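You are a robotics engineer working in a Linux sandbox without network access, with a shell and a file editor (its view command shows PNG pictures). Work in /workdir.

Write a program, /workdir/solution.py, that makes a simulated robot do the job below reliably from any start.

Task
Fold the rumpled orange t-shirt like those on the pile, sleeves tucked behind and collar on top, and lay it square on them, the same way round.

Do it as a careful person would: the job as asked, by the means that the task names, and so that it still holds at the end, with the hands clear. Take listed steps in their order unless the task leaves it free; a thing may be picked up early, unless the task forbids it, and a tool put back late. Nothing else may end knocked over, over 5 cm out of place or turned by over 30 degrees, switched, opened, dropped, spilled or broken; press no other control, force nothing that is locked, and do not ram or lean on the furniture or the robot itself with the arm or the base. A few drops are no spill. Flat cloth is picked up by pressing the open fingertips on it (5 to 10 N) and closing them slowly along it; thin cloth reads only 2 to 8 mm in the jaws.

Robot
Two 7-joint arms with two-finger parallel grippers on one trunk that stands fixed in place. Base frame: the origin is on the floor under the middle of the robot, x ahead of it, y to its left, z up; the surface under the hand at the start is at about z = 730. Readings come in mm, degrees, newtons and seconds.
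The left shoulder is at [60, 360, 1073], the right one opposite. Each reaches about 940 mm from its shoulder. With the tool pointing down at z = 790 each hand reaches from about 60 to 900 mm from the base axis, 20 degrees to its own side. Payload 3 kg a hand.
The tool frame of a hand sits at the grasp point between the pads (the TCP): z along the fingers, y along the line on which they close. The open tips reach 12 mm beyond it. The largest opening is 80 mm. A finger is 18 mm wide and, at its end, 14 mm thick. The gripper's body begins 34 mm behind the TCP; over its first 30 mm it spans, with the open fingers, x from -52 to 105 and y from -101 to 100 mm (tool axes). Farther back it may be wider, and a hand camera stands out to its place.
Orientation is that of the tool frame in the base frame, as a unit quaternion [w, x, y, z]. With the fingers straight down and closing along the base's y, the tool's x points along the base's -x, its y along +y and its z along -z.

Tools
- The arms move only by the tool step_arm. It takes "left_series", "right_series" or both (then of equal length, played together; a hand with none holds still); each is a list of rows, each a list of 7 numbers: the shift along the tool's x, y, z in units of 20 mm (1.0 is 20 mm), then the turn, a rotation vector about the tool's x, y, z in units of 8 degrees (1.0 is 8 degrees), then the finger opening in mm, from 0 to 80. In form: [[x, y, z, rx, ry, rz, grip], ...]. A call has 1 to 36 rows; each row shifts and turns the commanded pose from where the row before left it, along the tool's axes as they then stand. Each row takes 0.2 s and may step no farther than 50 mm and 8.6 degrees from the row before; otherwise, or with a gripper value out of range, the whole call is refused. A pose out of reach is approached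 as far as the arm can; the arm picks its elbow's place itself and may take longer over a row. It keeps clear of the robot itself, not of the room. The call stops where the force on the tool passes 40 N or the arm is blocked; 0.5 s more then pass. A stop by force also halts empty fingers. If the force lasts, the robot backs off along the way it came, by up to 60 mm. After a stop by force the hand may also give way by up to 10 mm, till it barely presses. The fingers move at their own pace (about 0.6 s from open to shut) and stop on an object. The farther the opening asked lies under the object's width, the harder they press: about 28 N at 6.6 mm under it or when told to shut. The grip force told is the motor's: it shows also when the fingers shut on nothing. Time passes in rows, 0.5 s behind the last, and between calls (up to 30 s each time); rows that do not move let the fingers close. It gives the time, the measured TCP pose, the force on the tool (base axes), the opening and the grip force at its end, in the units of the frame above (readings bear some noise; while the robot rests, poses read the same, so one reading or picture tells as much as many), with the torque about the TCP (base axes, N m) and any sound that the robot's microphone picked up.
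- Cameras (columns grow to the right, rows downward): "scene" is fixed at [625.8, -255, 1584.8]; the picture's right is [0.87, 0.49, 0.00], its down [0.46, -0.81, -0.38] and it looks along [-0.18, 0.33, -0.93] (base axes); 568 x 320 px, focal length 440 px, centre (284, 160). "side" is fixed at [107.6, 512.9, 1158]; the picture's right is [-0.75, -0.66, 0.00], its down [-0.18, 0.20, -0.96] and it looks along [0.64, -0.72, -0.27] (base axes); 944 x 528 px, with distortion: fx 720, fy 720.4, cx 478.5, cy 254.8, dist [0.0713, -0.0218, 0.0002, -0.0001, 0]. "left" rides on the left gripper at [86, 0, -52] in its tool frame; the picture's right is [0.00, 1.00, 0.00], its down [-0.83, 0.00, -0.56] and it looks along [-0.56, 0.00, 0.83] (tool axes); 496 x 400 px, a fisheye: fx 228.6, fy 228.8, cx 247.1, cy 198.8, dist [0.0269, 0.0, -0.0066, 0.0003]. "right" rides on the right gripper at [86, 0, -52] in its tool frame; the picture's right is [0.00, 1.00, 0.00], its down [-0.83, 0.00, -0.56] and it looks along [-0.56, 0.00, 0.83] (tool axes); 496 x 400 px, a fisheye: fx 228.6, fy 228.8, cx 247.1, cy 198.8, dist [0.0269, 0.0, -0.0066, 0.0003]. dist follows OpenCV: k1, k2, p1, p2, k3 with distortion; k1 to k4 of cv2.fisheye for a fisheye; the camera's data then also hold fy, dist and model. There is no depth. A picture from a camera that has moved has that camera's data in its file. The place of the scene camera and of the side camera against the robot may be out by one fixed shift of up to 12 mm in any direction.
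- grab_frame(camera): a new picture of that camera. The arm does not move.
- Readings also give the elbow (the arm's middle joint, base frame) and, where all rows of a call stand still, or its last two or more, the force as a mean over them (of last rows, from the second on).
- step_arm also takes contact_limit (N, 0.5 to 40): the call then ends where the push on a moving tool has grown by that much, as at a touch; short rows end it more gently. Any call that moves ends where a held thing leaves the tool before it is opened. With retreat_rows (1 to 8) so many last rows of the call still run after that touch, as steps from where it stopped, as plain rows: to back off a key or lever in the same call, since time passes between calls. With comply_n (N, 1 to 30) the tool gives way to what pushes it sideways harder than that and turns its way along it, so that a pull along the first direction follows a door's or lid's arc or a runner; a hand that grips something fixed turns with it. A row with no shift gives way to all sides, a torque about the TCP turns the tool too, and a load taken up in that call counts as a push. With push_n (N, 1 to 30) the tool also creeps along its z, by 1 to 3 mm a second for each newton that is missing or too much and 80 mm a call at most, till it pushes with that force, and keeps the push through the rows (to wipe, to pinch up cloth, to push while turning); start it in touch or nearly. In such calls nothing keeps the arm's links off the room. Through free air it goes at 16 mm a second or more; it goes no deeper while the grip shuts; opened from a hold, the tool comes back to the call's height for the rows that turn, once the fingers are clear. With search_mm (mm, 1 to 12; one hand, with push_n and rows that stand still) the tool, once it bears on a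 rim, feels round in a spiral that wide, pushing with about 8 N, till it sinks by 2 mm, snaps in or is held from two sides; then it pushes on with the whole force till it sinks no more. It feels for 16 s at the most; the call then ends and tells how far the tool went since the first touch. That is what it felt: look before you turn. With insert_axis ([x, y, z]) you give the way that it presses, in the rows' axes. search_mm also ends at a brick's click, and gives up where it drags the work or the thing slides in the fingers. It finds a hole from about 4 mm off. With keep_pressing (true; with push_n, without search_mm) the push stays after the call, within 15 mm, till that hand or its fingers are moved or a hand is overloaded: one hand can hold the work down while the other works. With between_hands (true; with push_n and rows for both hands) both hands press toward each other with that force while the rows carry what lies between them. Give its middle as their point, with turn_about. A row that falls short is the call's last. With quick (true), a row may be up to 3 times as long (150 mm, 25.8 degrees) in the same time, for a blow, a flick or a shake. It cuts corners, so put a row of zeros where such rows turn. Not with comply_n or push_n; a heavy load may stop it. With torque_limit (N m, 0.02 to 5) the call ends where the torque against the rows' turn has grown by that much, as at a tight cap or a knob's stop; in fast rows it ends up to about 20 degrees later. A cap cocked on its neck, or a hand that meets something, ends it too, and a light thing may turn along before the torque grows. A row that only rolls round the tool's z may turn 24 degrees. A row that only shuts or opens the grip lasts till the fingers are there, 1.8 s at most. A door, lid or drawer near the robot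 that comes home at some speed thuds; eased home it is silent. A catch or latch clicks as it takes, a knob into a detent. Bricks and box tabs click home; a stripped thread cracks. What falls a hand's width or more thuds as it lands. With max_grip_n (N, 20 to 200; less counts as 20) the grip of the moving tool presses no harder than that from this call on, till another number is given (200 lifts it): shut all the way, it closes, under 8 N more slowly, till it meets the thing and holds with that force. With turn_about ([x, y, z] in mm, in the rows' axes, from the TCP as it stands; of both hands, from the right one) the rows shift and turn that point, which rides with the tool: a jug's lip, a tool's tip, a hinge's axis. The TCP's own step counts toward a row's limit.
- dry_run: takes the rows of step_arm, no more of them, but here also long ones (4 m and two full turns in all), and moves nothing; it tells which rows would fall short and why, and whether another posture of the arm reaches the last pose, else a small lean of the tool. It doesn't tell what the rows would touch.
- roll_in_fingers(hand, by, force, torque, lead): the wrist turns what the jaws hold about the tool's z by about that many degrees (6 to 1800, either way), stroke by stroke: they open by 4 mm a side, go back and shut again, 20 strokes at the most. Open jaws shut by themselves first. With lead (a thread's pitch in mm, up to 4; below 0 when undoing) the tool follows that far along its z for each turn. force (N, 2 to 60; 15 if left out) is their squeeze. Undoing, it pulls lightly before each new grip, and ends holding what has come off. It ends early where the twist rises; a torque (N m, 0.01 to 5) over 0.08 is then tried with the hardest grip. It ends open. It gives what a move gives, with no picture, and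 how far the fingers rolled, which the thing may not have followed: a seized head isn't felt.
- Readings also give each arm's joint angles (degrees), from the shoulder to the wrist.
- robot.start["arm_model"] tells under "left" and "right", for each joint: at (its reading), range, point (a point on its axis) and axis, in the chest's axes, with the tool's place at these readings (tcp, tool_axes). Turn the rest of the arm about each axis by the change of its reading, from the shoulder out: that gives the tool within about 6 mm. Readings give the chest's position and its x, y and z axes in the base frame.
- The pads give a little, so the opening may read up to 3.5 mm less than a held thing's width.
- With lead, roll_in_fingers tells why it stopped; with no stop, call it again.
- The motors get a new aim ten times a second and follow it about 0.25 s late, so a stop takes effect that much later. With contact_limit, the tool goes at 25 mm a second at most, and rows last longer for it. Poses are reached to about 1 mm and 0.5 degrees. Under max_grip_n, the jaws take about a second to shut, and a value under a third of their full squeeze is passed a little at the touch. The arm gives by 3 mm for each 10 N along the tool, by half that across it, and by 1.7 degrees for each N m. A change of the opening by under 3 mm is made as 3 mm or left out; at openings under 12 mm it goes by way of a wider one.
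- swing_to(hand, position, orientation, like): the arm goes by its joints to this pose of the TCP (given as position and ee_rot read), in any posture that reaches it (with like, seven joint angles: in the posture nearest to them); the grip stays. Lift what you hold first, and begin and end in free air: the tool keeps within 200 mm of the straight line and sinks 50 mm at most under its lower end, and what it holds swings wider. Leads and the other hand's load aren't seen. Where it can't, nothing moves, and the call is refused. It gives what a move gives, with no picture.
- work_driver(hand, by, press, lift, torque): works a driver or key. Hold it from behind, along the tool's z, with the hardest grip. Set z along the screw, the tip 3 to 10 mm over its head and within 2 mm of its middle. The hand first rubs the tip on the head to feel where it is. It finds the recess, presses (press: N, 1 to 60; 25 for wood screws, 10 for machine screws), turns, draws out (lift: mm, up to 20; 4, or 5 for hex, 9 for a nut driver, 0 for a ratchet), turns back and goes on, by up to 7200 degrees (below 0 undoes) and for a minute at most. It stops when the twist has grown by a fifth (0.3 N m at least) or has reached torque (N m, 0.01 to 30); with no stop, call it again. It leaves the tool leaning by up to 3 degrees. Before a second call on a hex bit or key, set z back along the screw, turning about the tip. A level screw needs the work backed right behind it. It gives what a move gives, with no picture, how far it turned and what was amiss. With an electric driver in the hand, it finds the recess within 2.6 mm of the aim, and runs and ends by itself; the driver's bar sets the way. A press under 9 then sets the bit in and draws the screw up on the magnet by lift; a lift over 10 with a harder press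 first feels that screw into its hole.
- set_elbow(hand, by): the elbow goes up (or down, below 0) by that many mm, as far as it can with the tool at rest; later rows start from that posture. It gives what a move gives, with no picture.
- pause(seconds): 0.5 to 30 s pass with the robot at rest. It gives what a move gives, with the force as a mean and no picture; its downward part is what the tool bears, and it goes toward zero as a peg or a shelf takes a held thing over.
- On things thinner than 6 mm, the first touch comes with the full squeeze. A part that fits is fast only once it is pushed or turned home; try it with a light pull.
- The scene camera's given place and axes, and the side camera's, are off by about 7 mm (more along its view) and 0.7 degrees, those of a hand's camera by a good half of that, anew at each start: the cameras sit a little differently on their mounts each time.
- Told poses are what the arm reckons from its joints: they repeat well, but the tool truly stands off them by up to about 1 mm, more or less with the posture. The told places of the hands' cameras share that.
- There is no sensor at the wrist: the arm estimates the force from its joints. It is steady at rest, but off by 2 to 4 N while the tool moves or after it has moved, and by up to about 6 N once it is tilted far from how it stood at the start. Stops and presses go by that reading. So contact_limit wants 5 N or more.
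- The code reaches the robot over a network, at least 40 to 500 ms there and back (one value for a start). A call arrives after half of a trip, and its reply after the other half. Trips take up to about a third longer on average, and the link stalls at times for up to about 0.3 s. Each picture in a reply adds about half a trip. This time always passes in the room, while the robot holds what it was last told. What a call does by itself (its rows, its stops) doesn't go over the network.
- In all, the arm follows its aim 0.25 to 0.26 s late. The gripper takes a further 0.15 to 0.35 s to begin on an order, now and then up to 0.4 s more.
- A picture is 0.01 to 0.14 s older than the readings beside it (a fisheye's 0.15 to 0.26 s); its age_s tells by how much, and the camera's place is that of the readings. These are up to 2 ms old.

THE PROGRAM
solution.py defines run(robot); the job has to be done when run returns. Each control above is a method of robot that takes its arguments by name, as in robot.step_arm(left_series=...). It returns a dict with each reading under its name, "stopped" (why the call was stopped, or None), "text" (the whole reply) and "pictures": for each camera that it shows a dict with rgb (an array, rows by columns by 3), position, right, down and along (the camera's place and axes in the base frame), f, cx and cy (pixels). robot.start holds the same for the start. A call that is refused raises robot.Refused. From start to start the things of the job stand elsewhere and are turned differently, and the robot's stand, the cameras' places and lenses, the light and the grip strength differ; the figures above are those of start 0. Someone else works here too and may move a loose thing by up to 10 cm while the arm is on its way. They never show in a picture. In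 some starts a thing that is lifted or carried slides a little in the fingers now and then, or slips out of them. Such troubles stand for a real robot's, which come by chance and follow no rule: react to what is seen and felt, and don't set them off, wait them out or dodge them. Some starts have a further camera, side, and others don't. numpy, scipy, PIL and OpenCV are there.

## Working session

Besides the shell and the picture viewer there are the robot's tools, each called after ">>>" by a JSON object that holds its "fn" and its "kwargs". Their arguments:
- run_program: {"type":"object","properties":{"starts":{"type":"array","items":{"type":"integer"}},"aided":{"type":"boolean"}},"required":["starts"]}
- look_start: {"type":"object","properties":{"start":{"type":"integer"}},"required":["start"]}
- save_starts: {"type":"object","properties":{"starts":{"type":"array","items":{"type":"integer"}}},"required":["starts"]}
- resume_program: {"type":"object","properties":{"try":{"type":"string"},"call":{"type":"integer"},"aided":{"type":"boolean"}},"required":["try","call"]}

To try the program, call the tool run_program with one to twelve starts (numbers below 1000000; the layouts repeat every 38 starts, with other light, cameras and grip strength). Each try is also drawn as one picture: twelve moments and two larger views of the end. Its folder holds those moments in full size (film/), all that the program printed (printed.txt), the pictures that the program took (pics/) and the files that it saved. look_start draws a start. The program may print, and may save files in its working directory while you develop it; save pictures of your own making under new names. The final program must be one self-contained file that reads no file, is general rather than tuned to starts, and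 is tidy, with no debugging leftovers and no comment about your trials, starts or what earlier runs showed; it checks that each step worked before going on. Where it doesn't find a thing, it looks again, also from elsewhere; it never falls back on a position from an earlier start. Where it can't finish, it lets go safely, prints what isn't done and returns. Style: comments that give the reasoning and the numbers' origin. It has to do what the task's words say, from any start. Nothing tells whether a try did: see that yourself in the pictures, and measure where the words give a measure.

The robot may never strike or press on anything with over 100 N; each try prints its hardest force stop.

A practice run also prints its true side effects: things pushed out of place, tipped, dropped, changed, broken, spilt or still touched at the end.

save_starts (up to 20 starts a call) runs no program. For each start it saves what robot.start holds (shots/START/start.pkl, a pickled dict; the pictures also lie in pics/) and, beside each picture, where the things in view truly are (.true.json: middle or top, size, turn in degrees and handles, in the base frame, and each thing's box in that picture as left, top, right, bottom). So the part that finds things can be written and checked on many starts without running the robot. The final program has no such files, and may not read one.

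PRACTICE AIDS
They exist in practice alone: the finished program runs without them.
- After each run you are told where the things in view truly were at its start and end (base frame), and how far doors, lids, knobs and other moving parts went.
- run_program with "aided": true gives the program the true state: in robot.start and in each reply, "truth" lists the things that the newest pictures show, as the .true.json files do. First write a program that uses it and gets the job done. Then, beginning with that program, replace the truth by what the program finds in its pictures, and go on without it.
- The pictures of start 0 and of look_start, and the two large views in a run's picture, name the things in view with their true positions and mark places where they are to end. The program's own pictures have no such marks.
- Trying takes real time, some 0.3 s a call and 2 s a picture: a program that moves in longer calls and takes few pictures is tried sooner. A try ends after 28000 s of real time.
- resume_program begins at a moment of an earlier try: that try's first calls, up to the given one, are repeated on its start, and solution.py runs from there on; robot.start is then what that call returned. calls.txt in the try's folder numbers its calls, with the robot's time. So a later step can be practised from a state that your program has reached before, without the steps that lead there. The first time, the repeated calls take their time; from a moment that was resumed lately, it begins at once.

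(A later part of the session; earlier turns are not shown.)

```bash
cd /workdir && cat src/b_vision.py src/b2_shape.py src/b3_finding.py src/z_dev.py
```

```text
# ---------------------------------------------------------------- seeing

CELL = 2.0                              # mm a pixel in the plan view, about what the cameras resolve
PLAN_X = np.arange(100.0, 1260.0, CELL)     # rows of the plan view
PLAN_Y = np.arange(-1000.0, 900.0, CELL)    # its columns


def project(camera, points):
    """Pixels of base-frame points in a hand's fisheye, and whether each is in free view."""
    ray = points - camera["position"]
    x, y, z = ray @ camera["right"], ray @ camera["down"], ray @ camera["along"]
    r = np.hypot(x, y) + 1e-9
    angle = np.arctan2(r, z)
    bent = angle * np.polyval([*camera["dist"][::-1], 1.0], angle ** 2)
    u = camera["cx"] + camera["f"] * bent * x / r
    v = camera["cy"] + camera["fy"] * bent * y / r
    height, width = camera["rgb"].shape[:2]
    inside = (angle < 1.02) & (u > 2) & (u < width - 3) & (v > 2) & (v < height - 3)
    # The fingertips begin 13 degrees below the camera's axis, the gripper's body at 36;
    # open fingers leave a window of 14 degrees to each side between them.
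    below, aside = np.arctan2(y, z), np.arctan2(abs(x), z)
    free = (below < np.radians(13)) | ((below < np.radians(35)) & (aside < np.radians(14)))
    return u, v, inside & free


def balanced(rgb):
    """Colours as shares of the grey table's, which takes out exposure and colour cast."""
    pixels = rgb.reshape(-1, 3)[::7].astype(np.float32) + 1
    grey = pixels[(np.ptp(pixels, axis=1) < 0.3 * pixels.max(1)) & (pixels.mean(1) > 60)]
    if len(grey) < 100:
        grey = pixels
    bright = grey.mean(1)
    table = np.median(grey[bright >= np.median(bright)], 0)
    return (rgb.astype(np.float32) + 3) / (table + 3)


class Plan:
    """The pictures of one moment, laid on a level plane at the given height."""

    def __init__(self, cameras, height, screen=None):
        """screen: the corners of a box, behind which nothing counts as seen."""
        self.cameras = cameras
        grid = np.stack(np.broadcast_arrays(PLAN_X[:, None], PLAN_Y[None], height), -1).astype(np.float32)
        total, weight = 0.0, 0.0
        for camera in cameras:
            u, v, free = project(camera, grid)
            if screen is not None:
                eye = np.asarray(camera["position"])
                shade = eye[:2] + (screen - eye)[:, :2] * ((height - eye[2]) / (screen[:, 2:] - eye[2]))
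                free &= ~filled(cv2.convexHull(shade.astype(np.float32))[:, 0])
            colour = cv2.remap(balanced(camera["rgb"]), u.astype(np.float32), v.astype(np.float32), cv2.INTER_LINEAR)
            # Steep views count most: raised cloth is displaced least in them.
            ray = grid - camera["position"]
            share = free * (ray[..., 2] ** 2 / np.sum(ray ** 2, -1)) ** 6
            total, weight = total + colour * share[..., None], weight + share
        self.seen = weight > 1e-7
        self.colour = np.where(self.seen[..., None], total / np.maximum(weight, 1e-7)[..., None], 1.0).astype(np.float32)
        smooth = cv2.GaussianBlur(self.colour, (0, 0), 0.8)
        self.light = smooth.mean(2)
        self.red = np.log(smooth[..., 0] / smooth[..., 1])
        self.yellow = np.log(smooth[..., 1] / smooth[..., 2])
        # Against the table, red and yellow read 0.5 and 0.55 on the cloth, 0.22 and 0.35 on
        # wicker, and 0.07 and 0.3 on the print's cream ground.
        self.orange = (self.red > 0.31) & (self.yellow > 0.12)
        self.cream = opened((self.red < 0.14) & (self.red > -0.03) & (self.yellow > 0.17) & (self.light > 0.6), 3)

    def garments(self):
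        """Filled masks of all orange things."""
        printed = grown(self.cream & grown(opened(self.orange, 5), 40), 10) & (self.yellow > 0.17)
        cloth = self.orange | printed
        cloth = opened(cv2.morphologyEx(cloth.astype(np.uint8), cv2.MORPH_CLOSE, disc(2)), 2)
        found = []
        for contour in cv2.findContours(cloth.astype(np.uint8), cv2.RETR_EXTERNAL, cv2.CHAIN_APPROX_NONE)[0]:
            mask = cv2.drawContours(np.zeros(cloth.shape, np.uint8), [contour], -1, 1, -1) > 0
            if area(mask & self.orange) > 2500:
                found.append(mask)
        return found

    def prints(self):
        """Middle and heading (toward the collar) of each whole print: an oval of about 112 x 143 mm,
        lying across the chest, with a green dot on the collar's side."""
        ground = cv2.morphologyEx(self.cream.astype(np.uint8), cv2.MORPH_CLOSE, disc(8))
        found = []
        for contour in cv2.findContours(ground, cv2.RETR_EXTERNAL, cv2.CHAIN_APPROX_NONE)[0]:
            if cv2.contourArea(contour) * CELL ** 2 < 5000:
                continue
            oval = cv2.fillConvexPoly(np.zeros_like(ground), cv2.convexHull(contour), 1) > 0
            green = points_of(oval & (self.red < -0.15) & (self.yellow > 0.05))
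            if 8500 < area(oval) < 17000 and len(green) > 10:
                points = points_of(oval)
                middle = points.mean(0)
                by_dot = heading(green.mean(0) - middle)
                by_oval = wrap(heading(np.linalg.eigh(np.cov(points.T))[1][:, 0]), by_dot, 180)
                # A slanting view shears the two headings opposite ways, so their mean holds.
                found.append((middle, (by_dot + by_oval) / 2 + 1.3))
        return found


def disc(radius):
    n = 2 * int(round(radius / CELL)) + 1
    return cv2.getStructuringElement(cv2.MORPH_ELLIPSE, (n, n))


def opened(mask, radius):
    return cv2.morphologyEx(mask.astype(np.uint8), cv2.MORPH_OPEN, disc(radius)) > 0


def grown(mask, radius):
    return cv2.distanceTransform((~mask).astype(np.uint8), cv2.DIST_L2, 5) <= radius / CELL


def area(mask):
    return float(np.count_nonzero(mask)) * CELL ** 2


def points_of(mask):
    return np.stack([PLAN_X[rows], PLAN_Y[columns]], 1)


def outline(mask):
    contours = cv2.findContours(mask.astype(np.uint8), cv2.RETR_EXTERNAL, cv2.CHAIN_APPROX_NONE)[0]
    pixels = max(contours, key=len)[:, 0]
    return np.stack([PLAN_X[pixels[:, 1]], PLAN_Y[pixels[:, 0]]], 1)


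def filled(polygon):
    pixels = (np.asarray(polygon)[:, ::-1] - [PLAN_Y[0], PLAN_X[0]]) / CELL
    mask = np.zeros((len(PLAN_X), len(PLAN_Y)), np.uint8)
    return cv2.fillPoly(mask, [np.round(pixels * 8).astype(np.int32)], 1, shift=3) > 0


def tip_direction(mask, tip, radius=45.0):
    """The way that a tip of the outline points."""
    points = points_of(mask)
    return unit(tip - points[np.linalg.norm(points - tip, axis=1) < radius].mean(0))


# ---------------------------------------------------------------- the shirt's cut

# Measured on the shirt lying flat, in mm: (down from the collar, out from the middle line).
LENGTH, HALF_WIDTH = 488.0, 184.0
NECK, SHOULDER_SEAM, SLEEVE_TIP = (2.0, 57.0), (50.0, 150.0), (134.0, 267.0)
CUFF_END, ARMPIT = (217.0, 204.0), (204.0, 176.0)
HALF_CUT = np.array([(16.0, 0.0), (13.0, 35.0), NECK, (12.0, 68.0), SHOULDER_SEAM, (88.0, 215.0), SLEEVE_TIP,
                     CUFF_END, ARMPIT, (LENGTH, HALF_WIDTH), (LENGTH, 0.0)])
CUT = np.vstack([HALF_CUT, HALF_CUT[-2:0:-1] * [1, -1]])


def resampled(polygon, step=5.0):
    """Evenly spaced points of a closed outline, with their outward normals."""
    x, y = np.asarray(polygon, float).T
    if np.sum(x * np.roll(y, -1) - y * np.roll(x, -1)) < 0:
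        x, y = x[::-1], y[::-1]
    x, y = np.append(x, x[0]), np.append(y, y[0])
    run = np.concatenate([[0], np.cumsum(np.hypot(np.diff(x), np.diff(y)))])
    at = np.arange(0, run[-1], step)
    points = np.stack([np.interp(at, run, x), np.interp(at, run, y)], 1)
    along = np.roll(points, -2, 0) - np.roll(points, 2, 0)
    along /= np.linalg.norm(along, axis=1, keepdims=True) + 1e-9
    return points, along[:, ::-1] * [1, -1]


def turned(degrees):
    c, s = way(degrees)
    return np.array([[c, -s], [s, c]])


class Lie:
    """Where the cut lies best in an outline, of which only a part has to match."""

    def __init__(self, mask, cut=CUT, weights=None):
        self.mask = mask
        self.rim, self.normals = resampled(outline(mask))
        self.cut, self.cut_normals = resampled(cut)
        # Straight sides and hem match any fold line, so the shaped upper edge counts for more.
        self.weights = np.where(self.cut[:, 0] < CUFF_END[0] + 2, 1.0, 0.35)
        self.tree = cKDTree(self.rim)
        found = [self._refined(*guess) for guess in self._voted()]
        self.score, self.angle, self.origin, self.matched = max(found, key=lambda f: f[0])

    def _voted(self):
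        """Each pair of points with like normals votes for the shift that joins them."""
        peaks = []
        for angle in range(0, 360, 4):
            rotation = turned(angle)
            i, j = np.nonzero(self.cut_normals @ rotation.T @ self.normals.T > np.cos(np.radians(12)))
            shifts = self.rim[j] - self.cut[i] @ rotation.T
            cells = np.floor((shifts - shifts.min(0)) / 6).astype(int)
            votes = np.zeros(cells.max(0) + 1, np.float32)
            np.add.at(votes, tuple(cells.T), self.weights[i])
            votes = cv2.GaussianBlur(votes, (0, 0), 1.0)
            best = np.unravel_index(np.argmax(votes), votes.shape)
            peaks.append((votes[best], angle, shifts.min(0) + (np.array(best) + 0.5) * 6))
        return [p[1:] for p in sorted(peaks, key=lambda p: -p[0])[:14]]

    def _refined(self, angle, origin):
        for spread in (14, 12, 10, 8, 7, 6, 6, 6):
            arms, normals = self.cut @ turned(angle).T, self.cut_normals @ turned(angle).T
            distance, j = self.tree.query(arms + origin)
            matched = np.exp(-(distance / spread) ** 2 / 2) * (np.sum(normals * self.normals[j], 1) > 0.85)
            share = (matched * self.weights)[:, None]
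            rows = np.column_stack([normals, (arms[:, 0] * normals[:, 1] - arms[:, 1] * normals[:, 0]) / 200])
            error = np.sum((self.rim[j] - arms - origin) * normals, 1)
            step = np.linalg.solve(rows.T @ (rows * share) + 0.5 * np.eye(3), (rows * share).T @ error)
            origin, angle = origin + step[:2], angle + np.degrees(step[2] / 200)
        # Folds only take cloth inward, so what lies outside the cut speaks against a match.
        spilled = area(self.mask & ~grown(filled(self.cut @ turned(angle).T + origin), 12))
        return 5.0 * np.sum(share) - spilled / 150, wrap(angle), origin, matched

    def place(self, down, out):
        return self.origin + turned(self.angle) @ [down, out]

    def local(self, points):
        return (np.asarray(points) - self.origin) @ turned(self.angle)


# ---------------------------------------------------------------- finding things

PILE_TOP = TABLE + 41.0                 # two folded shirts
PILE_SIZE = np.array([244.0, 215.0])    # from fold to collar, and across
WIDTH = 198.0                           # between the side folds; they spread a little under the upper half


class Frame:
    """Axes of something that lies on the table: along its length, and across to the left of that."""

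    def __init__(self, origin, angle):
        self.origin, self.angle = np.asarray(origin, float), float(angle)
        self.along, self.across = way(angle), way(angle + 90)

    def place(self, along, across):
        return self.origin + along * self.along + across * self.across

    def local(self, points):
        return (np.asarray(points) - self.origin) @ turned(self.angle)

    def box(self, size=PILE_SIZE):
        return np.array([self.place(i * size[0] / 2, j * size[1] / 2) for i, j in ((1, 1), (1, -1), (-1, -1), (-1, 1))])

    def leftmost(self):
        return self.box()[:, 1].max()


def find_edge(cameras):
    """The x of the table's near edge: the last line at which the picture brightens over most of its
    width. Seen from above the table, what lies below hides 17 mm more behind that edge."""
    plan = Plan(cameras, TABLE)
    bare = plan.seen[:-6] & ~plan.orange[:-6] & ~plan.orange[6:]
    rises = np.mean(((plan.light[6:] > 1.07 * plan.light[:-6]) & bare)[:, abs(PLAN_Y) < 250], 1)
    rows = np.nonzero((rises > 0.55) & (PLAN_X[3:-3] < 600))[0]
    return PLAN_X[3 + rows[-1]] - 17 if len(rows) else None


def find_pile(camera, spot=None):
    """The pile by its print, which lies 57 mm from its middle and 10 mm under its highest point.
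    A shirt that lies open shows a print too, but has more cloth round it."""
    plan = Plan([camera], PILE_TOP - 10)
    piles = [Frame(middle + 57 * way(angle) - 4 * way(angle + 90), angle) for middle, angle in plan.prints()]

    def crowded(pile):
        ring = filled(pile.box(PILE_SIZE + 110)) & ~filled(pile.box(PILE_SIZE + 50))
        return area(ring & plan.orange) / area(ring)

    piles = [p for p in piles if crowded(p) < 0.35 and (spot is None or np.linalg.norm(p.origin - spot) < 200)]
    return min(piles, key=crowded) if piles else None


def stack_mask(plan, spot):
    stacks = [m for m in plan.garments() if np.linalg.norm(points_of(m).mean(0) - spot) < 200]
    if not stacks:
        raise Trouble("the pile does not show")
    return max(stacks, key=area)


def edge_point(mask, inside, direction):
    """Where a ray from inside a mask leaves it for good."""
    points = inside + np.arange(0.0, 400.0)[:, None] * direction
    cells = np.round((points - [PLAN_X[0], PLAN_Y[0]]) / CELL).astype(int)
    cells = np.clip(cells, 0, np.array(mask.shape) - 1)
    hits = np.nonzero(mask[cells[:, 0], cells[:, 1]])[0]
    if not len(hits):
        raise Trouble("no cloth where it should lie")
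    return points[hits[-1]]


def side_line(mask, frame, sign, stations):
    """How far out the cloth reaches on one side of a frame, at each station along it."""
    across = way(frame.angle + 90)
    return np.array([frame.local(edge_point(mask, frame.place(s, 0), sign * across))[1] for s in stations])


class OpenShirt(Lie):
    """The shirt lying open, collar to the left. Its near side is folded over on top, as the hands
    left it; the far side is the one that is pinched next."""

    def __init__(self, plan, mask):
        super().__init__(mask)
        if self.score < 360 or abs(wrap(self.angle + 90)) > 30:
            raise Trouble("the shirt does not lie open")
        self.face_up = area(opened(~grown(~mask, 10) & ~plan.orange, 3)) > 2500       # a fifth of the print
        self.along, self.out = way(self.angle), way(self.angle + 90)
        self.edge = outline(mask)
        down, self.aside = self.local(self.edge).T
        self.tip = np.argmin(np.where((self.aside > 15) & (self.aside < 105), down, np.inf))
        self.corner, near = (self.edge[np.argmax(self.edge @ (self.along + k * self.out))] for k in (0.8, -0.8))
        self.sleeve = self.edge[np.argmax(self.aside)]
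        # With nothing folded under, the hem's corner is square (it reads about 100 degrees) and
        # 502 mm from the collar's tip, and 270 to 320 mm of the hem show.
        wedge = 360 * area(mask & (np.hypot(PLAN_X[:, None] - self.corner[0], PLAN_Y - self.corner[1]) < 100)) / (np.pi * 100 ** 2)
        length, hem = np.linalg.norm(self.corner - [self.edge[self.tip], near], axis=1)
        self.smooth = length > 482 and 88 < wedge < 108 and hem > 250
        stations = np.arange(70.0, 471.0, 50.0)
        fold = side_line(mask, self, -1, stations)
        slope, offset = np.polyfit(stations, fold, 1)
        self.fold = Frame(self.place(0, offset), self.angle + np.degrees(slope))
        bow = abs(fold - offset - slope * stations).max()
        span = self.fold.local([self.edge[self.tip], self.sleeve, self.corner])[:, 1] - [NECK[1], SLEEVE_TIP[1], HALF_WIDTH]
        self.half_folded = self.smooth and not self.face_up and bow < 14 and abs(span - WIDTH / 2).max() < 34
        log('lie', round(self.score), round(self.angle), 'up', self.face_up, 'length', round(length), 'wedge', round(wedge), 'hem', round(hem), self.smooth,
            'fold', fold.round().astype(int).tolist(), 'bow', round(bow), 'span', span.round(), self.half_folded)

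    def line(self, out_top, out_hem):
        """Pinch places at the ends of a line down the far side, that far from the middle line at the
        shoulder and at the hem. They are measured off the collar's tip and the hem's corner, as
        pleats may lie between."""
        wanted = np.hypot(np.interp(out_top, HALF_CUT[2:6, 1], HALF_CUT[2:6, 0]) - NECK[0], out_top - NECK[1])
        miss = abs(np.linalg.norm(self.edge - self.edge[self.tip], axis=1) - wanted)
        top = self.edge[np.argmin(np.where(self.aside > self.aside[self.tip], miss, np.inf))]
        hem = edge_point(self.mask, self.corner - (HALF_WIDTH - 3 - out_hem) * self.out - 100 * self.along, self.along)
        return {"left": top + 16 * self.along, "right": hem - 16 * self.along}


class Folded(Frame):
    """The shirt with both sides folded in; the frame points from its middle to the collar, which lies
    at about that heading."""

    def __init__(self, plan, mask, angle):
        super().__init__(points_of(mask).mean(0), angle)
        self.mask = mask
        self.length = np.ptp(self.local(points_of(mask))[:, 0])
        stations = np.linspace(25 - self.length / 2, self.length / 2 - 65, 7)
        for _ in range(2):
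            right, left = (side_line(mask, self, sign, stations) for sign in (-1, 1))
            slope, offset = np.polyfit(stations, (right + left) / 2, 1)
            super().__init__(self.place(0, offset), self.angle + np.degrees(slope))
        end, collar = np.percentile(self.local(points_of(mask))[:, 0], [1.0, 99.9]) - [3, 0]
        super().__init__(self.place((end + collar) / 2, 0), self.angle)
        self.length, self.widths = collar - end, left - right
        self.widest = abs(self.local(points_of(mask))[:, 1]).max()
        prints = [self.local(middle) for camera in plan.cameras for middle, _ in Plan([camera], TABLE + 20).prints()]
        log('folded', self.origin.round(), round(self.angle, 1), 'length', round(self.length), 'widths', self.widths.round().astype(int).tolist(), 'widest', round(self.widest), 'print', [p.round().tolist() for p in prints if abs(p).max() < 100])


def stack_faults(camera, pile):
    """What keeps the shirt from lying neatly on the pile, seen from above."""
    along, across = pile.local(outline(stack_mask(Plan([camera], PILE_TOP + 12), pile.origin))).T
    prints = [(pile.local(middle) + [57, 0], wrap(angle - pile.angle)) for middle, angle in Plan([camera], PILE_TOP + 26).prints()]
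    log('stack along', round(along.min()), round(along.max()), 'across', round(across.min()), round(across.max()), 'print', [(p.round().tolist(), round(a, 1)) for p, a in prints])
    faults = []
    if max(abs(along).max() - PILE_SIZE[0] / 2, abs(across).max() - PILE_SIZE[1] / 2) > 25:
        faults.append("it reaches past the pile's edges")
    if not any(abs(offset).max() < 25 and abs(angle) < 12 for offset, angle in prints):
        faults.append("its print is not where the pile's was")
    return faults

# DEV
import time as _time, pickle as _pickle, os as _os, traceback as _tb
_STARTS={'[592.8, 198.4, 1058.6]': 0, '[514.4, 235.2, 1042.1]': 1, '[429.2, 320.9, 1070.9]': 2, '[593.8, 146.2, 1058.7]': 3, '[605.8, 155.3, 1085.8]': 4, '[603.1, 122.6, 1071.9]': 5, '[407.8, -46.7, 1083.3]': 6, '[640.3, 276.7, 1090.0]': 7, '[603.7, 276.4, 1009.8]': 8, '[515.4, 243.8, 1014.1]': 9, '[536.8, 280.1, 995.9]': 10, '[529.8, 281.0, 1090.2]': 11, '[408.7, 37.9, 1090.3]': 12, '[482.7, 48.1, 1039.8]': 13, '[657.0, 116.0, 1085.8]': 14, '[587.3, 182.0, 1079.2]': 15, '[520.4, 96.4, 1094.5]': 16, '[580.0, 249.8, 1060.4]': 17, '[407.6, 47.4, 1056.2]': 18, '[648.6, 177.1, 1030.0]': 19, '[652.1, 178.7, 1081.7]': 20, '[520.4, 294.4, 1069.3]': 21, '[491.5, 219.6, 1036.4]': 22, '[545.7, 90.3, 1001.1]': 23, '[577.3, 173.0, 1096.2]': 24, '[547.9, 265.8, 1085.6]': 25, '[544.4, 225.6, 1058.1]': 26, '[664.5, 197.8, 1021.5]': 27, '[489.9, 257.4, 1068.9]': 28, '[679.6, 126.8, 1073.0]': 29, '[630.8, 204.4, 997.8]': 30, '[561.2, 165.0, 1013.3]': 31, '[551.9, 116.9, 1090.2]': 32, '[607.6, 211.7, 1002.3]': 33, '[606.2, 228.7, 993.7]': 34, '[616.6, 222.6, 1092.1]': 35, '[656.9, 184.3, 1058.1]': 36, '[577.7, 278.0, 1048.0]': 37}
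_S={'n':0,'shots':0,'robot':None}
_ORDER=[0,1,3,6,7,10,11,13,21,26,28,35]
def ATTEMPTS(): return 1
def V(n,every=1):
    k=_ORDER.index(_S['n']) if _S['n'] in _ORDER else _S['n']
    return k//every%n
def log(*a):
    with open('log.txt','a') as f: print(*a,file=f)
def _r(v): return np.round(np.array(v,float)).astype(int).tolist()
class _Log:
    def __init__(s,robot):
        s.r=robot; s.start=robot.start; s.Refused=robot.Refused; s.t0=_time.time(); s.n=0; s.last=None
    def __getattr__(s,name):
        def call(**k):
            rep=getattr(s.r,name)(**k); s.n+=1
            if name=='dry_run':
                log(f'#{s.n} dry',rep['text'].split(chr(10))[0][:200] if 'other arm' in rep['text'] else rep['text'][:300].replace(chr(10),' ')); return rep
            if name=='grab_frame':
                tr=[t for t in rep.get('truth') or [] if t['name']=='orange t-shirt']
                txt=' '.join(f"{a}={np.array(t[a]).tolist()}".replace('.0','').replace(' ','') for t in tr for a in t if a not in('name','box','centre'))
                txt+=' '+' '.join(f"P{_r(t['centre'][:2])}{round(t['yaw']+90)}".replace(' ','') for t in rep.get('truth') or [] if 'folded' in t['name'])
                if txt!=s.last: log(f"#{s.n} pic {k['camera']}",txt)
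                s.last=txt
                return rep
            n=len(k.get('left_series') or k.get('right_series') or [])
            extra=[l for l in rep['text'].split('\n') if 'reach' in l or 'sound' in l or 'heard' in l]
            log(f"#{s.n} [{_time.time()-s.t0:.0f}s t={rep['t']}] {name[:4]} {n}",{a:b for a,b in k.items() if a in('hand','push_n','contact_limit')} or '',
              *[f"| {h[0]} {_r(rep[h+'_position'])} F{_r(rep[h+'_wrist_force'])} w{rep[h+'_grip_width']} q{_r(rep[h+'_joint angles'])}".replace(', ',',') for h in HANDS if h+'_series' in k or k.get('hand')==h],rep['stopped'] or '',*extra)
            return rep
        return call
def dbg(tag,plan,points=(),polys=(),masks=()):
    _S['shots']+=1
    im=np.clip(plan.colour*200,0,255).astype(np.uint8)[:,:,::-1].copy()
    px=lambda p:np.round((np.asarray(p,float)[...,:2][...,::-1]-[PLAN_Y[0],PLAN_X[0]])/CELL).astype(np.int32)
    for m in masks: cv2.drawContours(im,cv2.findContours(m.astype(np.uint8),cv2.RETR_LIST,cv2.CHAIN_APPROX_NONE)[0],-1,(255,0,255),1)
    for p in polys: cv2.polylines(im,[px(p)],True,(0,160,0),1)
    for p in points: cv2.circle(im,tuple(px(p).tolist()),3,(255,0,0),-1)
    cv2.imwrite(f"d{_S['shots']:02d}_{tag}.png",im[::-1,::-1])
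    _pickle.dump(plan.cameras,open(f"d{_S['shots']:02d}_{tag}.pkl",'wb'))
def snap(tag):
    _S['shots']+=1; r=_S['robot']
    for cam in ('side','scene'):
        if cam in _S['cams'] and (cam=='side' or tag=='carry'):
            cv2.imwrite(f"s{_S['shots']:02d}_{tag}_{cam}.jpg",r.grab_frame(camera=cam)['pictures'][cam]['rgb'][:,:,::-1])
_run=run
def run(robot):
    _S['n']=_STARTS.get(str(robot.start['left_position']),0); _S['robot']=_Log(robot); _S['cams']=list(robot.start['pictures']) or ['side','scene']
    log('start',_S['n'],_os.getcwd())
    try: _run(_S['robot'])
    except Exception as e:
        log(_tb.format_exc()); print('EXC',repr(e)[:100])
```

```bash
cd /workdir && cat dev/sheet.py dev/ends.py dev/score.py dev/hang.py; ls runs/019_start21 runs/019_start21/film; python3 dev/sheet.py 019 0,1,7,21 'strip|packet' 6
```

```text
"sheet.py RUN starts(comma|all) glob [cols] [half-size mm] [scale]: crops of the plan pictures round the shirt, one row a start"
import sys,glob,os,re,cv2,numpy as np,pickle
sys.path.insert(0,'/workdir/dev')
from zoom import *
run=sys.argv[1]; starts=sorted(int(d.split('start')[1]) for d in glob.glob(f'/workdir/runs/{run}_start*')) if sys.argv[2]=='all' else list(map(int,sys.argv[2].split(',')))
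pat=re.compile(sys.argv[3]); cols=int(sys.argv[4]); half=float(sys.argv[5]) if len(sys.argv)>5 else 310; sc=float(sys.argv[6]) if len(sys.argv)>6 else 0.55
N=int(2*half*sc); ims=[]
for n in starts:
    d=f'/workdir/runs/{run}_start{n}/'
    fs=sorted((f for f in os.listdir(d) if re.match(r'[ds]\d\d_',f) and not f.endswith('png') and pat.search(f)),key=lambda f:f[1:3])
    for f in fs:
        if f.endswith('pkl'):
            cams=pickle.load(open(d+f,'rb')); z=785 if 'end' in f or 'pile' in f else 737
            plan=Plan(cams,float(z)); g=plan.garments()
            if 'end' in f or 'pile' in f: m=max(g,key=lambda m:area(m&plan.cream))
            else: m=max(g,key=lambda m:points_of(m)[:,1].mean()+area(m)/1000)
            p=points_of(m); c=(p.min(0)+p.max(0))/2
            im=ortho(cams,c[0]-half,c[0]+half,c[1]-half,c[1]+half,z,sc,False)
        else:
            im=cv2.imread(d+f); h,w=im.shape[:2]; k=N/min(w,int(h*1.3)); im=cv2.resize(im,None,fx=k,fy=k,interpolation=cv2.INTER_AREA); x=max(0,(im.shape[1]-N)//2); im=im[:,x:x+N]
        o=np.zeros((N,N,3),np.uint8); o[:min(N,im.shape[0]),:min(N,im.shape[1])]=im[:N,:N]
        cv2.putText(o,f'{n} {f[:-4]}',(4,14),0,0.5,(0,130,0),2); ims.append(o)
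while len(ims)%cols: ims.append(ims[0]*0)
cv2.imwrite('/workdir/view/a.jpg',np.vstack([np.hstack(ims[i:i+cols]) for i in range(0,len(ims),cols)]),[1,88])
"ends.py dirs...: the first top view of the stack and the last strip before it, turned to their own axes"
import sys,glob,os,re,cv2,numpy as np,pickle
sys.path.insert(0,'/workdir/dev')
from zoom import *
cols=int(sys.argv[1]); ims=[]
for d in sys.argv[2:]:
    fs=sorted(glob.glob(d+'/d*_end.pkl'))
    if not fs: continue
    f=fs[-1]; cams=pickle.load(open(f,'rb')); plan=Plan(cams,795.); m=max(plan.garments(),key=lambda m:area(m&plan.cream)); c=points_of(m).mean(0)
    t=open(d+'/log.txt').read(); a=re.findall(r'^pile \[.*\] (\S+)',t,re.M) or re.findall(r'pile \[[^\]]*\] (\S+)',t); a=float(a[-1])
    h=220; sc=1.2; im=ortho(cams,c[0]-h,c[0]+h,c[1]-h,c[1]+h,795,sc,False); n=im.shape[0]
    im=cv2.warpAffine(im,cv2.getRotationMatrix2D((n/2,n/2),-a,1),(n,n)); k=int(45*sc); im=im[k:-k,k:-k].copy(); n=im.shape[0]
    cv2.rectangle(im,(int(n/2-107*sc),int(n/2-122*sc)),(int(n/2+107*sc),int(n/2+122*sc)),(0,160,0),1)
    cv2.putText(im,d.split('/')[-1],(4,14),0,0.5,(0,130,0),2); ims.append(im)
while len(ims)%cols: ims.append(ims[0]*0)
cv2.imwrite('/workdir/view/a.jpg',np.vstack([np.hstack(ims[i:i+cols]) for i in range(0,len(ims),cols)]),[1,88])
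"true end state in the pile's frame, from the last logged picture"
import sys,glob,re,numpy as np
def way(a): return np.array([np.cos(np.radians(a)),np.sin(np.radians(a))])
for d in sorted(glob.glob(f'/workdir/runs/{sys.argv[1]}_start*'),key=lambda d:int(d.split('start')[1])):
    L=[l for l in open(d+'/log.txt') if ' pic ' in l and 'corners' in l and ' P[' in l]
    if not L: continue
    l=L[-1]; g=lambda k:np.array(eval(re.search(r'\b'+k+r'=(\S+)',l).group(1)),float)
    P=re.findall(r'P(\[[-\d,]+\])(-?\d+)',l)[0]; o=np.array(eval(P[0])); a=float(P[1])
    f=lambda p:np.column_stack([(np.atleast_2d(p)[:,:2]-o)@way(a),(np.atleast_2d(p)[:,:2]-o)@way(a+90),np.atleast_2d(p)[:,2]-771]).round().astype(int)
    c=f(g('corners')); c=c[np.argsort(np.arctan2(c[:,1],c[:,0]))]
    print(d.split('start')[1],'corners',str(c.tolist()).replace(' ',''),'top',g('top_z')-771,'hem',str(f(g('own_corners'))[:2].tolist()).replace(' ',''),'neck',f(g('neck'))[0],g('lies_open'))
"truth in the pile's frame at the pictures that follow the carry's pinch"
import sys,glob,re,numpy as np
def way(a): return np.array([np.cos(np.radians(a)),np.sin(np.radians(a))])
for d in sys.argv[1:]:
    L=open(d+'/log.txt').read().split('PERFORM carry')[-1].split('\n'); print('==',d); P=None; n=0
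    pre=[l for l in open(d+'/log.txt').read().split('PERFORM carry')[-2].split('\n') if ' P[' in l]
    P=re.findall(r'P(\[[-\d,]+\])(-?\d+)',pre[-1])[0]; o=np.array(eval(P[0])); a=float(P[1])
    f=lambda p:np.column_stack([(np.atleast_2d(p)[:,:2]-o)@way(a),(np.atleast_2d(p)[:,:2]-o)@way(a+90),np.atleast_2d(p)[:,2]-771]).round().astype(int)
    S=lambda v:str(v.tolist()).replace(' ','')
    for l in L:
        if l.startswith(('return','TROUBLE','faults')): break
        if ' step ' in l and '| l' in l and '| r' in l: hands=f(np.array([eval(x) for x in re.findall(r'\| [lr] (\[[-\d,]+\])',l)],float))
        if ' pic ' in l and 'own_corners' in l:
            g=lambda k:np.array(eval(re.search(r'\b'+k+r'=(\S+)',l).group(1)),float)
            print(l.split()[0],'hands',S(hands),'own',S(f(g('own_corners'))),'neck',S(f(g('neck'))[0]))
runs/019_start21:
calls.txt
d01_heap.pkl
d01_heap.png
d02_tail.pkl
d02_tail.png
d03_diag.pkl
d03_diag.png
d04_lie.pkl
d04_lie.png
d05_lie.pkl
d05_lie.png
d06_lie.pkl
d06_lie.png
d07_strip.pkl
d07_strip.png
d09_packet.pkl
d09_packet.png
d11_packet.pkl
d11_packet.png
d14_end.pkl
d14_end.png
d16_end.pkl
d16_end.png
film
film.png
log.txt
pics
printed.txt
s08_strip_side.jpg
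s10_packet_side.jpg
s12_packet_side.jpg
s13_carry_scene.jpg
s13_carry_side.jpg
s15_end_side.jpg
s17_end_side.jpg
solution.py

runs/019_start21/film:
00_0s.png
01_17s.png
02_41s.png
03_62s.png
04_84s.png
05_109s.png
06_149s.png
07_181s.png
08_230s.png
09_272s.png
10_325s.png
11_363s.png
```

```bash
cd /workdir && python3 dev/sheet.py 019 0,1,7,21,11,6 'd.._(strip|packet)' 6 280 0.58
```

```text
(no output)
```

View /workdir/view/a.jpg

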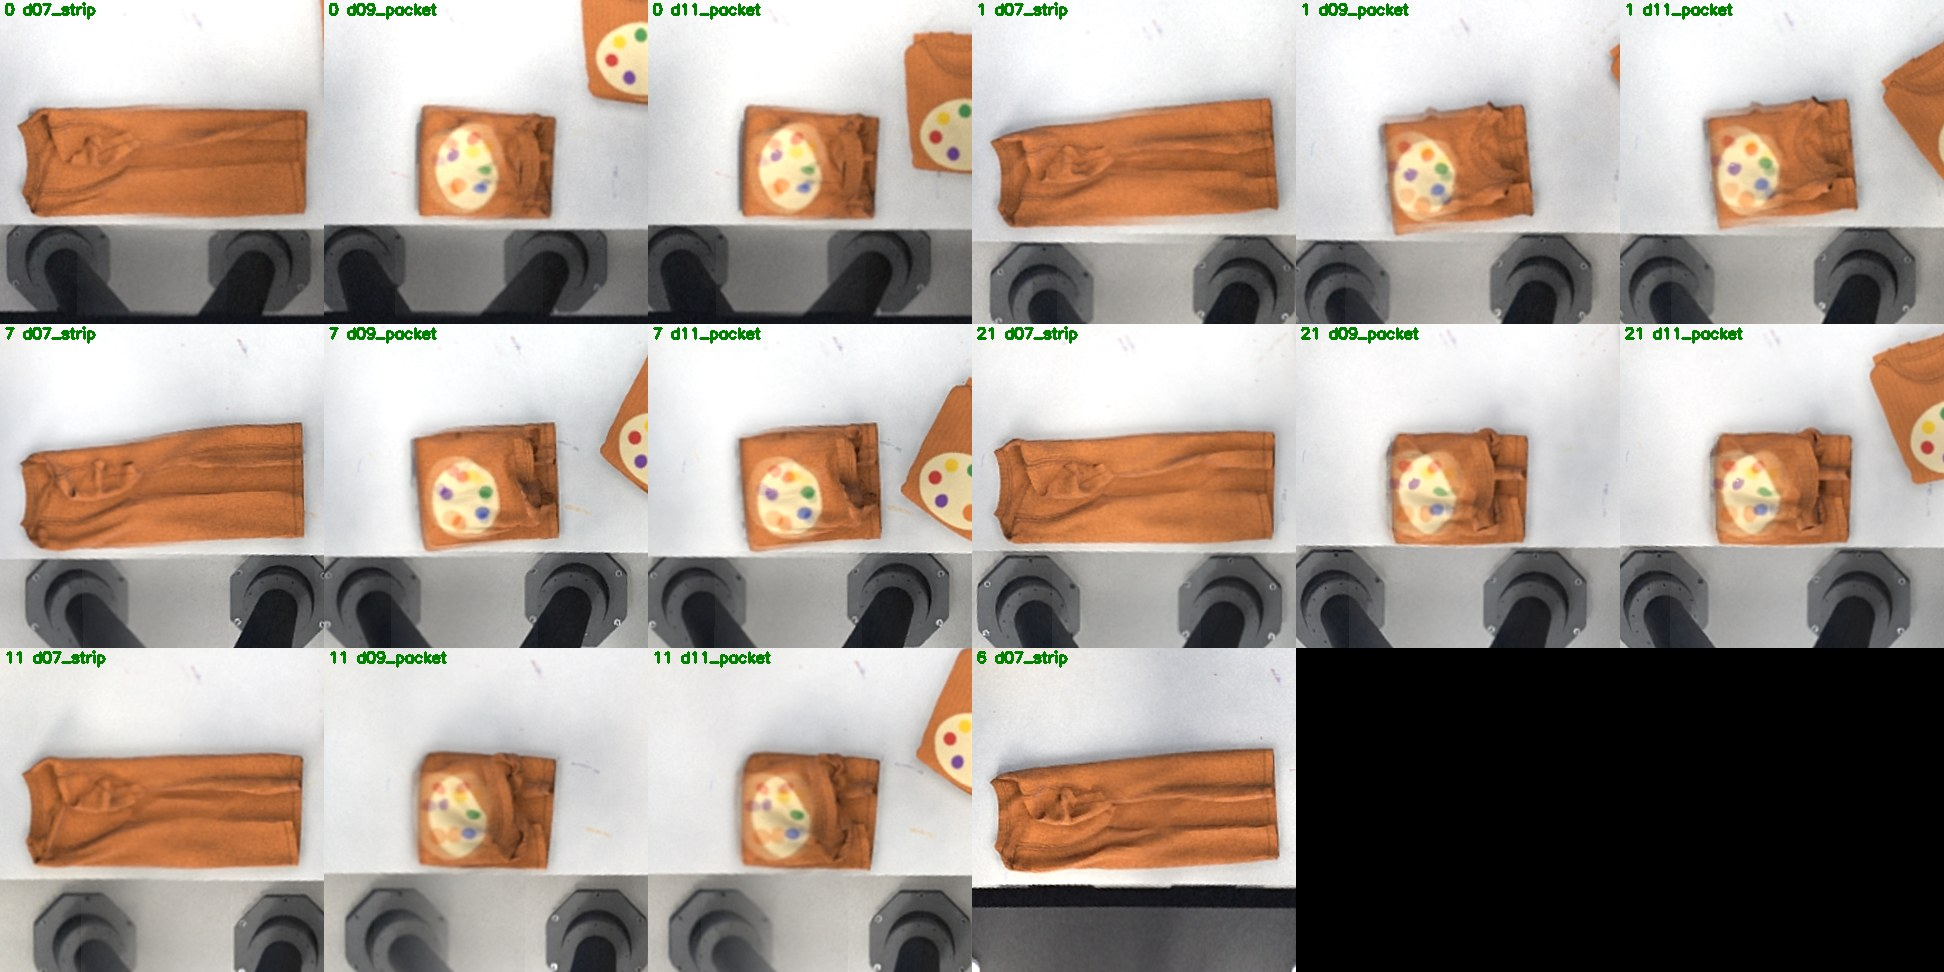

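```bash
cd /workdir && python3 dev/sheet.py 019 0,1,7,21,11 'd09_packet|d08_packet' 3 160 1.6 && cp view/a.jpg view/c.jpg; ls runs/019_start{0,1,7,11,21}/s*; cat dev/crop.py
```

```text
runs/019_start0/s08_strip_side.jpg
runs/019_start0/s10_packet_side.jpg
runs/019_start0/s12_packet_side.jpg
runs/019_start0/s13_carry_scene.jpg
runs/019_start0/s13_carry_side.jpg
runs/019_start0/s15_end_side.jpg
runs/019_start0/s17_end_side.jpg
runs/019_start0/solution.py
runs/019_start1/s08_strip_side.jpg
runs/019_start1/s10_packet_side.jpg
runs/019_start1/s12_packet_side.jpg
runs/019_start1/s13_carry_scene.jpg
runs/019_start1/s13_carry_side.jpg
runs/019_start1/s15_end_side.jpg
runs/019_start1/s17_end_side.jpg
runs/019_start1/solution.py
runs/019_start11/s08_strip_side.jpg
runs/019_start11/s10_packet_side.jpg
runs/019_start11/s12_packet_side.jpg
runs/019_start11/s13_carry_scene.jpg
runs/019_start11/s13_carry_side.jpg
runs/019_start11/solution.py
runs/019_start21/s08_strip_side.jpg
runs/019_start21/s10_packet_side.jpg
runs/019_start21/s12_packet_side.jpg
runs/019_start21/s13_carry_scene.jpg
runs/019_start21/s13_carry_side.jpg
runs/019_start21/s15_end_side.jpg
runs/019_start21/s17_end_side.jpg
runs/019_start21/solution.py
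runs/019_start7/s08_strip_side.jpg
runs/019_start7/s10_packet_side.jpg
runs/019_start7/s12_packet_side.jpg
runs/019_start7/s13_carry_scene.jpg
runs/019_start7/s13_carry_side.jpg
runs/019_start7/s15_end_side.jpg
runs/019_start7/s17_end_side.jpg
runs/019_start7/solution.py
"crop.py cols files...: crops round the orange things of side/scene shots"
import sys,cv2,numpy as np
cols=int(sys.argv[1]); W,H=1800//cols,int(1800//cols*0.75); ims=[]
for f in sys.argv[2:]:
    im=cv2.imread(f); b,g,r=im.astype(float).transpose(2,0,1); m=cv2.morphologyEx(((r>1.55*g)&(g>1.25*b)&(r>50)).astype(np.uint8),cv2.MORPH_OPEN,np.ones((5,5)))
    ys,xs=np.nonzero(m)
    if len(xs)<50: continue
    cx,cy=(xs.min()+xs.max())/2,(ys.min()+ys.max())/2; k=min(W/(np.ptp(xs)+50),H/(np.ptp(ys)+50))
    o=cv2.warpAffine(im,np.array([[k,0,W/2-k*cx],[0,k,H/2-k*cy]]),(W,H),flags=cv2.INTER_CUBIC)
    cv2.putText(o,f.split('start')[1][:-4],(4,16),0,0.55,(0,200,0),2); ims.append(o)
while len(ims)%cols: ims.append(ims[0]*0)
cv2.imwrite('/workdir/view/b.jpg',np.vstack([np.hstack(ims[i:i+cols]) for i in range(0,len(ims),cols)]),[1,88])
```

View /workdir/view/c.jpg

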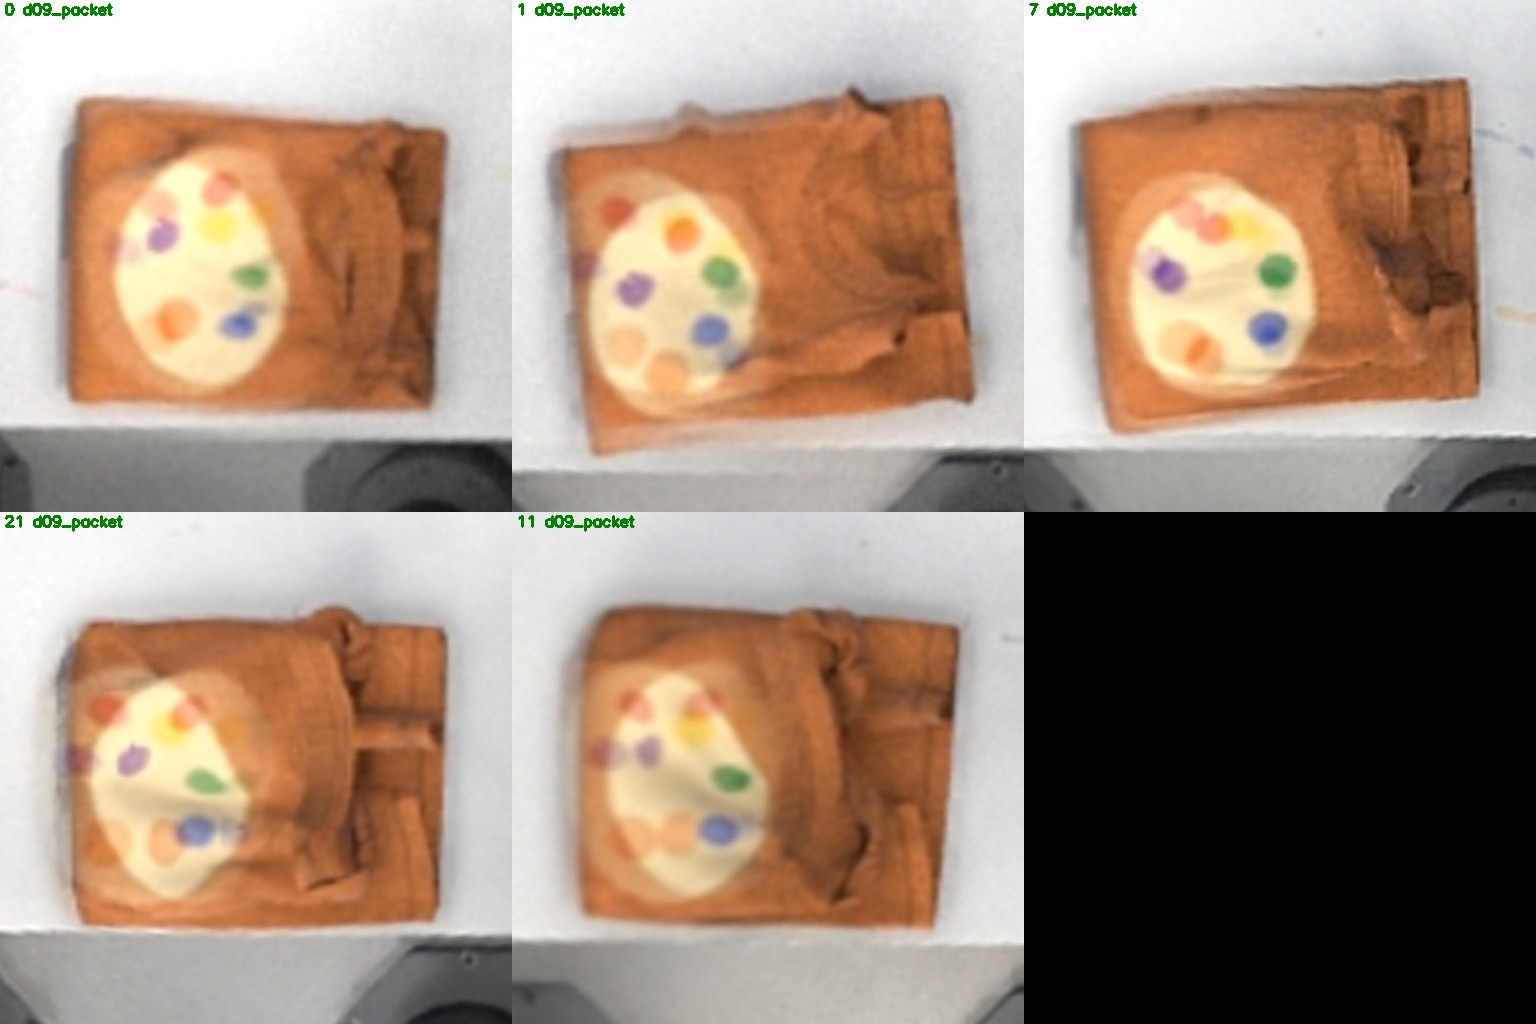

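```bash
cd /workdir && python3 dev/crop.py 4 $(for s in 0 1 7 21; do echo runs/019_start$s/s08_strip_side.jpg runs/019_start$s/s10_packet_side.jpg runs/019_start$s/s13_carry_side.jpg runs/019_start$s/s15_end_side.jpg; done); python3 dev/ends.py 4 runs/019_start{0,1,7,21}; python3 dev/score.py 019; python3 dev/hang.py runs/019_start{0,1,7,21}
```

```text
0 corners [[69,-85,23],[115,-35,15],[-67,163,-38],[-204,56,-36]] top 49.0 hem [[-87,99,-32],[-117,62,-33]] neck [87 18 18] 0.28
1 corners [[-86,-104,17],[126,-103,-2],[132,88,2],[-92,87,11]] top 44.0 hem [[135,36,0],[130,-55,1]] neck [105  28  12] 0.25
3 corners [[92,247,-37],[107,593,-39],[-68,756,-51],[-211,267,-6]] top 18.0 hem [[41,394,-39],[-204,274,-12]] neck [107 534 -39] 0.61
6 corners [[158,417,-39],[73,759,-37],[-105,865,-18],[-215,366,4]] top 17.0 hem [[12,509,-39],[-189,356,-1]] neck [ 95 702 -39] 0.67
7 corners [[-107,-134,-33],[114,-106,-4],[129,89,13],[-62,65,16]] top 63.0 hem [[-89,-140,-39],[103,-73,2]] neck [132  26 -16] 0.25
10 corners [[132,180,-31],[156,504,-29],[-166,611,-24],[-151,151,-30]] top -10.0 hem [[70,170,-39],[-146,157,-25]] neck [-75 621 -39] 0.7
11 corners [[-275,461,-32],[-217,335,-32],[-429,351,-4],[-404,313,-19]] top 62.0 hem [[-273,370,29],[-245,414,-22]] neck [-386  396    4] 0.15
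21 corners [[-80,-102,7],[94,-91,9],[120,79,-3],[-100,88,16]] top 71.0 hem [[116,39,12],[103,-27,6]] neck [65 26 35] 0.23
26 corners [[30,166,-37],[73,622,-30],[-87,643,-25],[-157,182,-31]] top -4.0 hem [[-38,181,-31],[-110,177,-33]] neck [ -3 639 -39] 0.48
28 corners [[20,164,-33],[-137,625,-39],[-281,564,-28],[-171,123,-30]] top -1.0 hem [[-20,154,-30],[-109,143,-35]] neck [-186  597  -39] 0.51
35 corners [[-100,288,-32],[-344,544,-39],[-573,516,-29],[-378,58,0]] top 11.0 hem [[-257,298,-39],[-358,66,-4]] neck [-298  504  -39] 0.64
== runs/019_start0
#110 hands [[-115,79,215],[-114,-82,216]] own [[-84,98,-25],[-126,85,-35],[-128,51,175],[-88,74,73]] neck [-91,21,208]
#118 hands [[51,197,219],[51,-203,219]] own [[-84,97,-25],[-126,85,-35],[17,51,22],[-59,72,16]] neck [86,19,19]
== runs/019_start1
#110 hands [[-106,76,225],[-100,-86,228]] own [[-64,41,192],[-59,-57,191],[-127,61,158],[-108,86,127]] neck [-87,31,210]
#117 hands [[132,180,220],[3,-181,220]] own [[132,37,4],[126,-54,5],[7,62,24],[-6,91,12]] neck [103,30,14]
== runs/019_start7
#109 hands [[-101,78,243],[-104,-80,245]] own [[-92,-148,1],[-83,-66,223],[-104,15,114],[-74,75,100]] neck [-122,29,245]
#110 hands [[-101,78,243],[-104,-80,245]] own [[-93,-147,1],[-83,-66,223],[-104,15,114],[-74,75,100]] neck [-122,29,245]
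#117 hands [[28,181,219],[146,-186,219]] own [[-83,-139,-39],[101,-75,2],[-1,19,23],[0,45,1]] neck [132,23,-16]
== runs/019_start21
#120 hands [[-110,84,228],[-113,-76,231]] own [[-73,47,225],[-82,-26,198],[-124,64,163],[-99,53,145]] neck [-127,34,232]
#121 hands [[-110,84,228],[-113,-76,231]] own [[-73,47,225],[-82,-26,198],[-124,64,163],[-99,53,145]] neck [-127,34,232]
#127 hands [[107,195,220],[26,-193,219]] own [[116,38,12],[102,-28,6],[21,64,23],[9,56,10]] neck [64,27,35]
```

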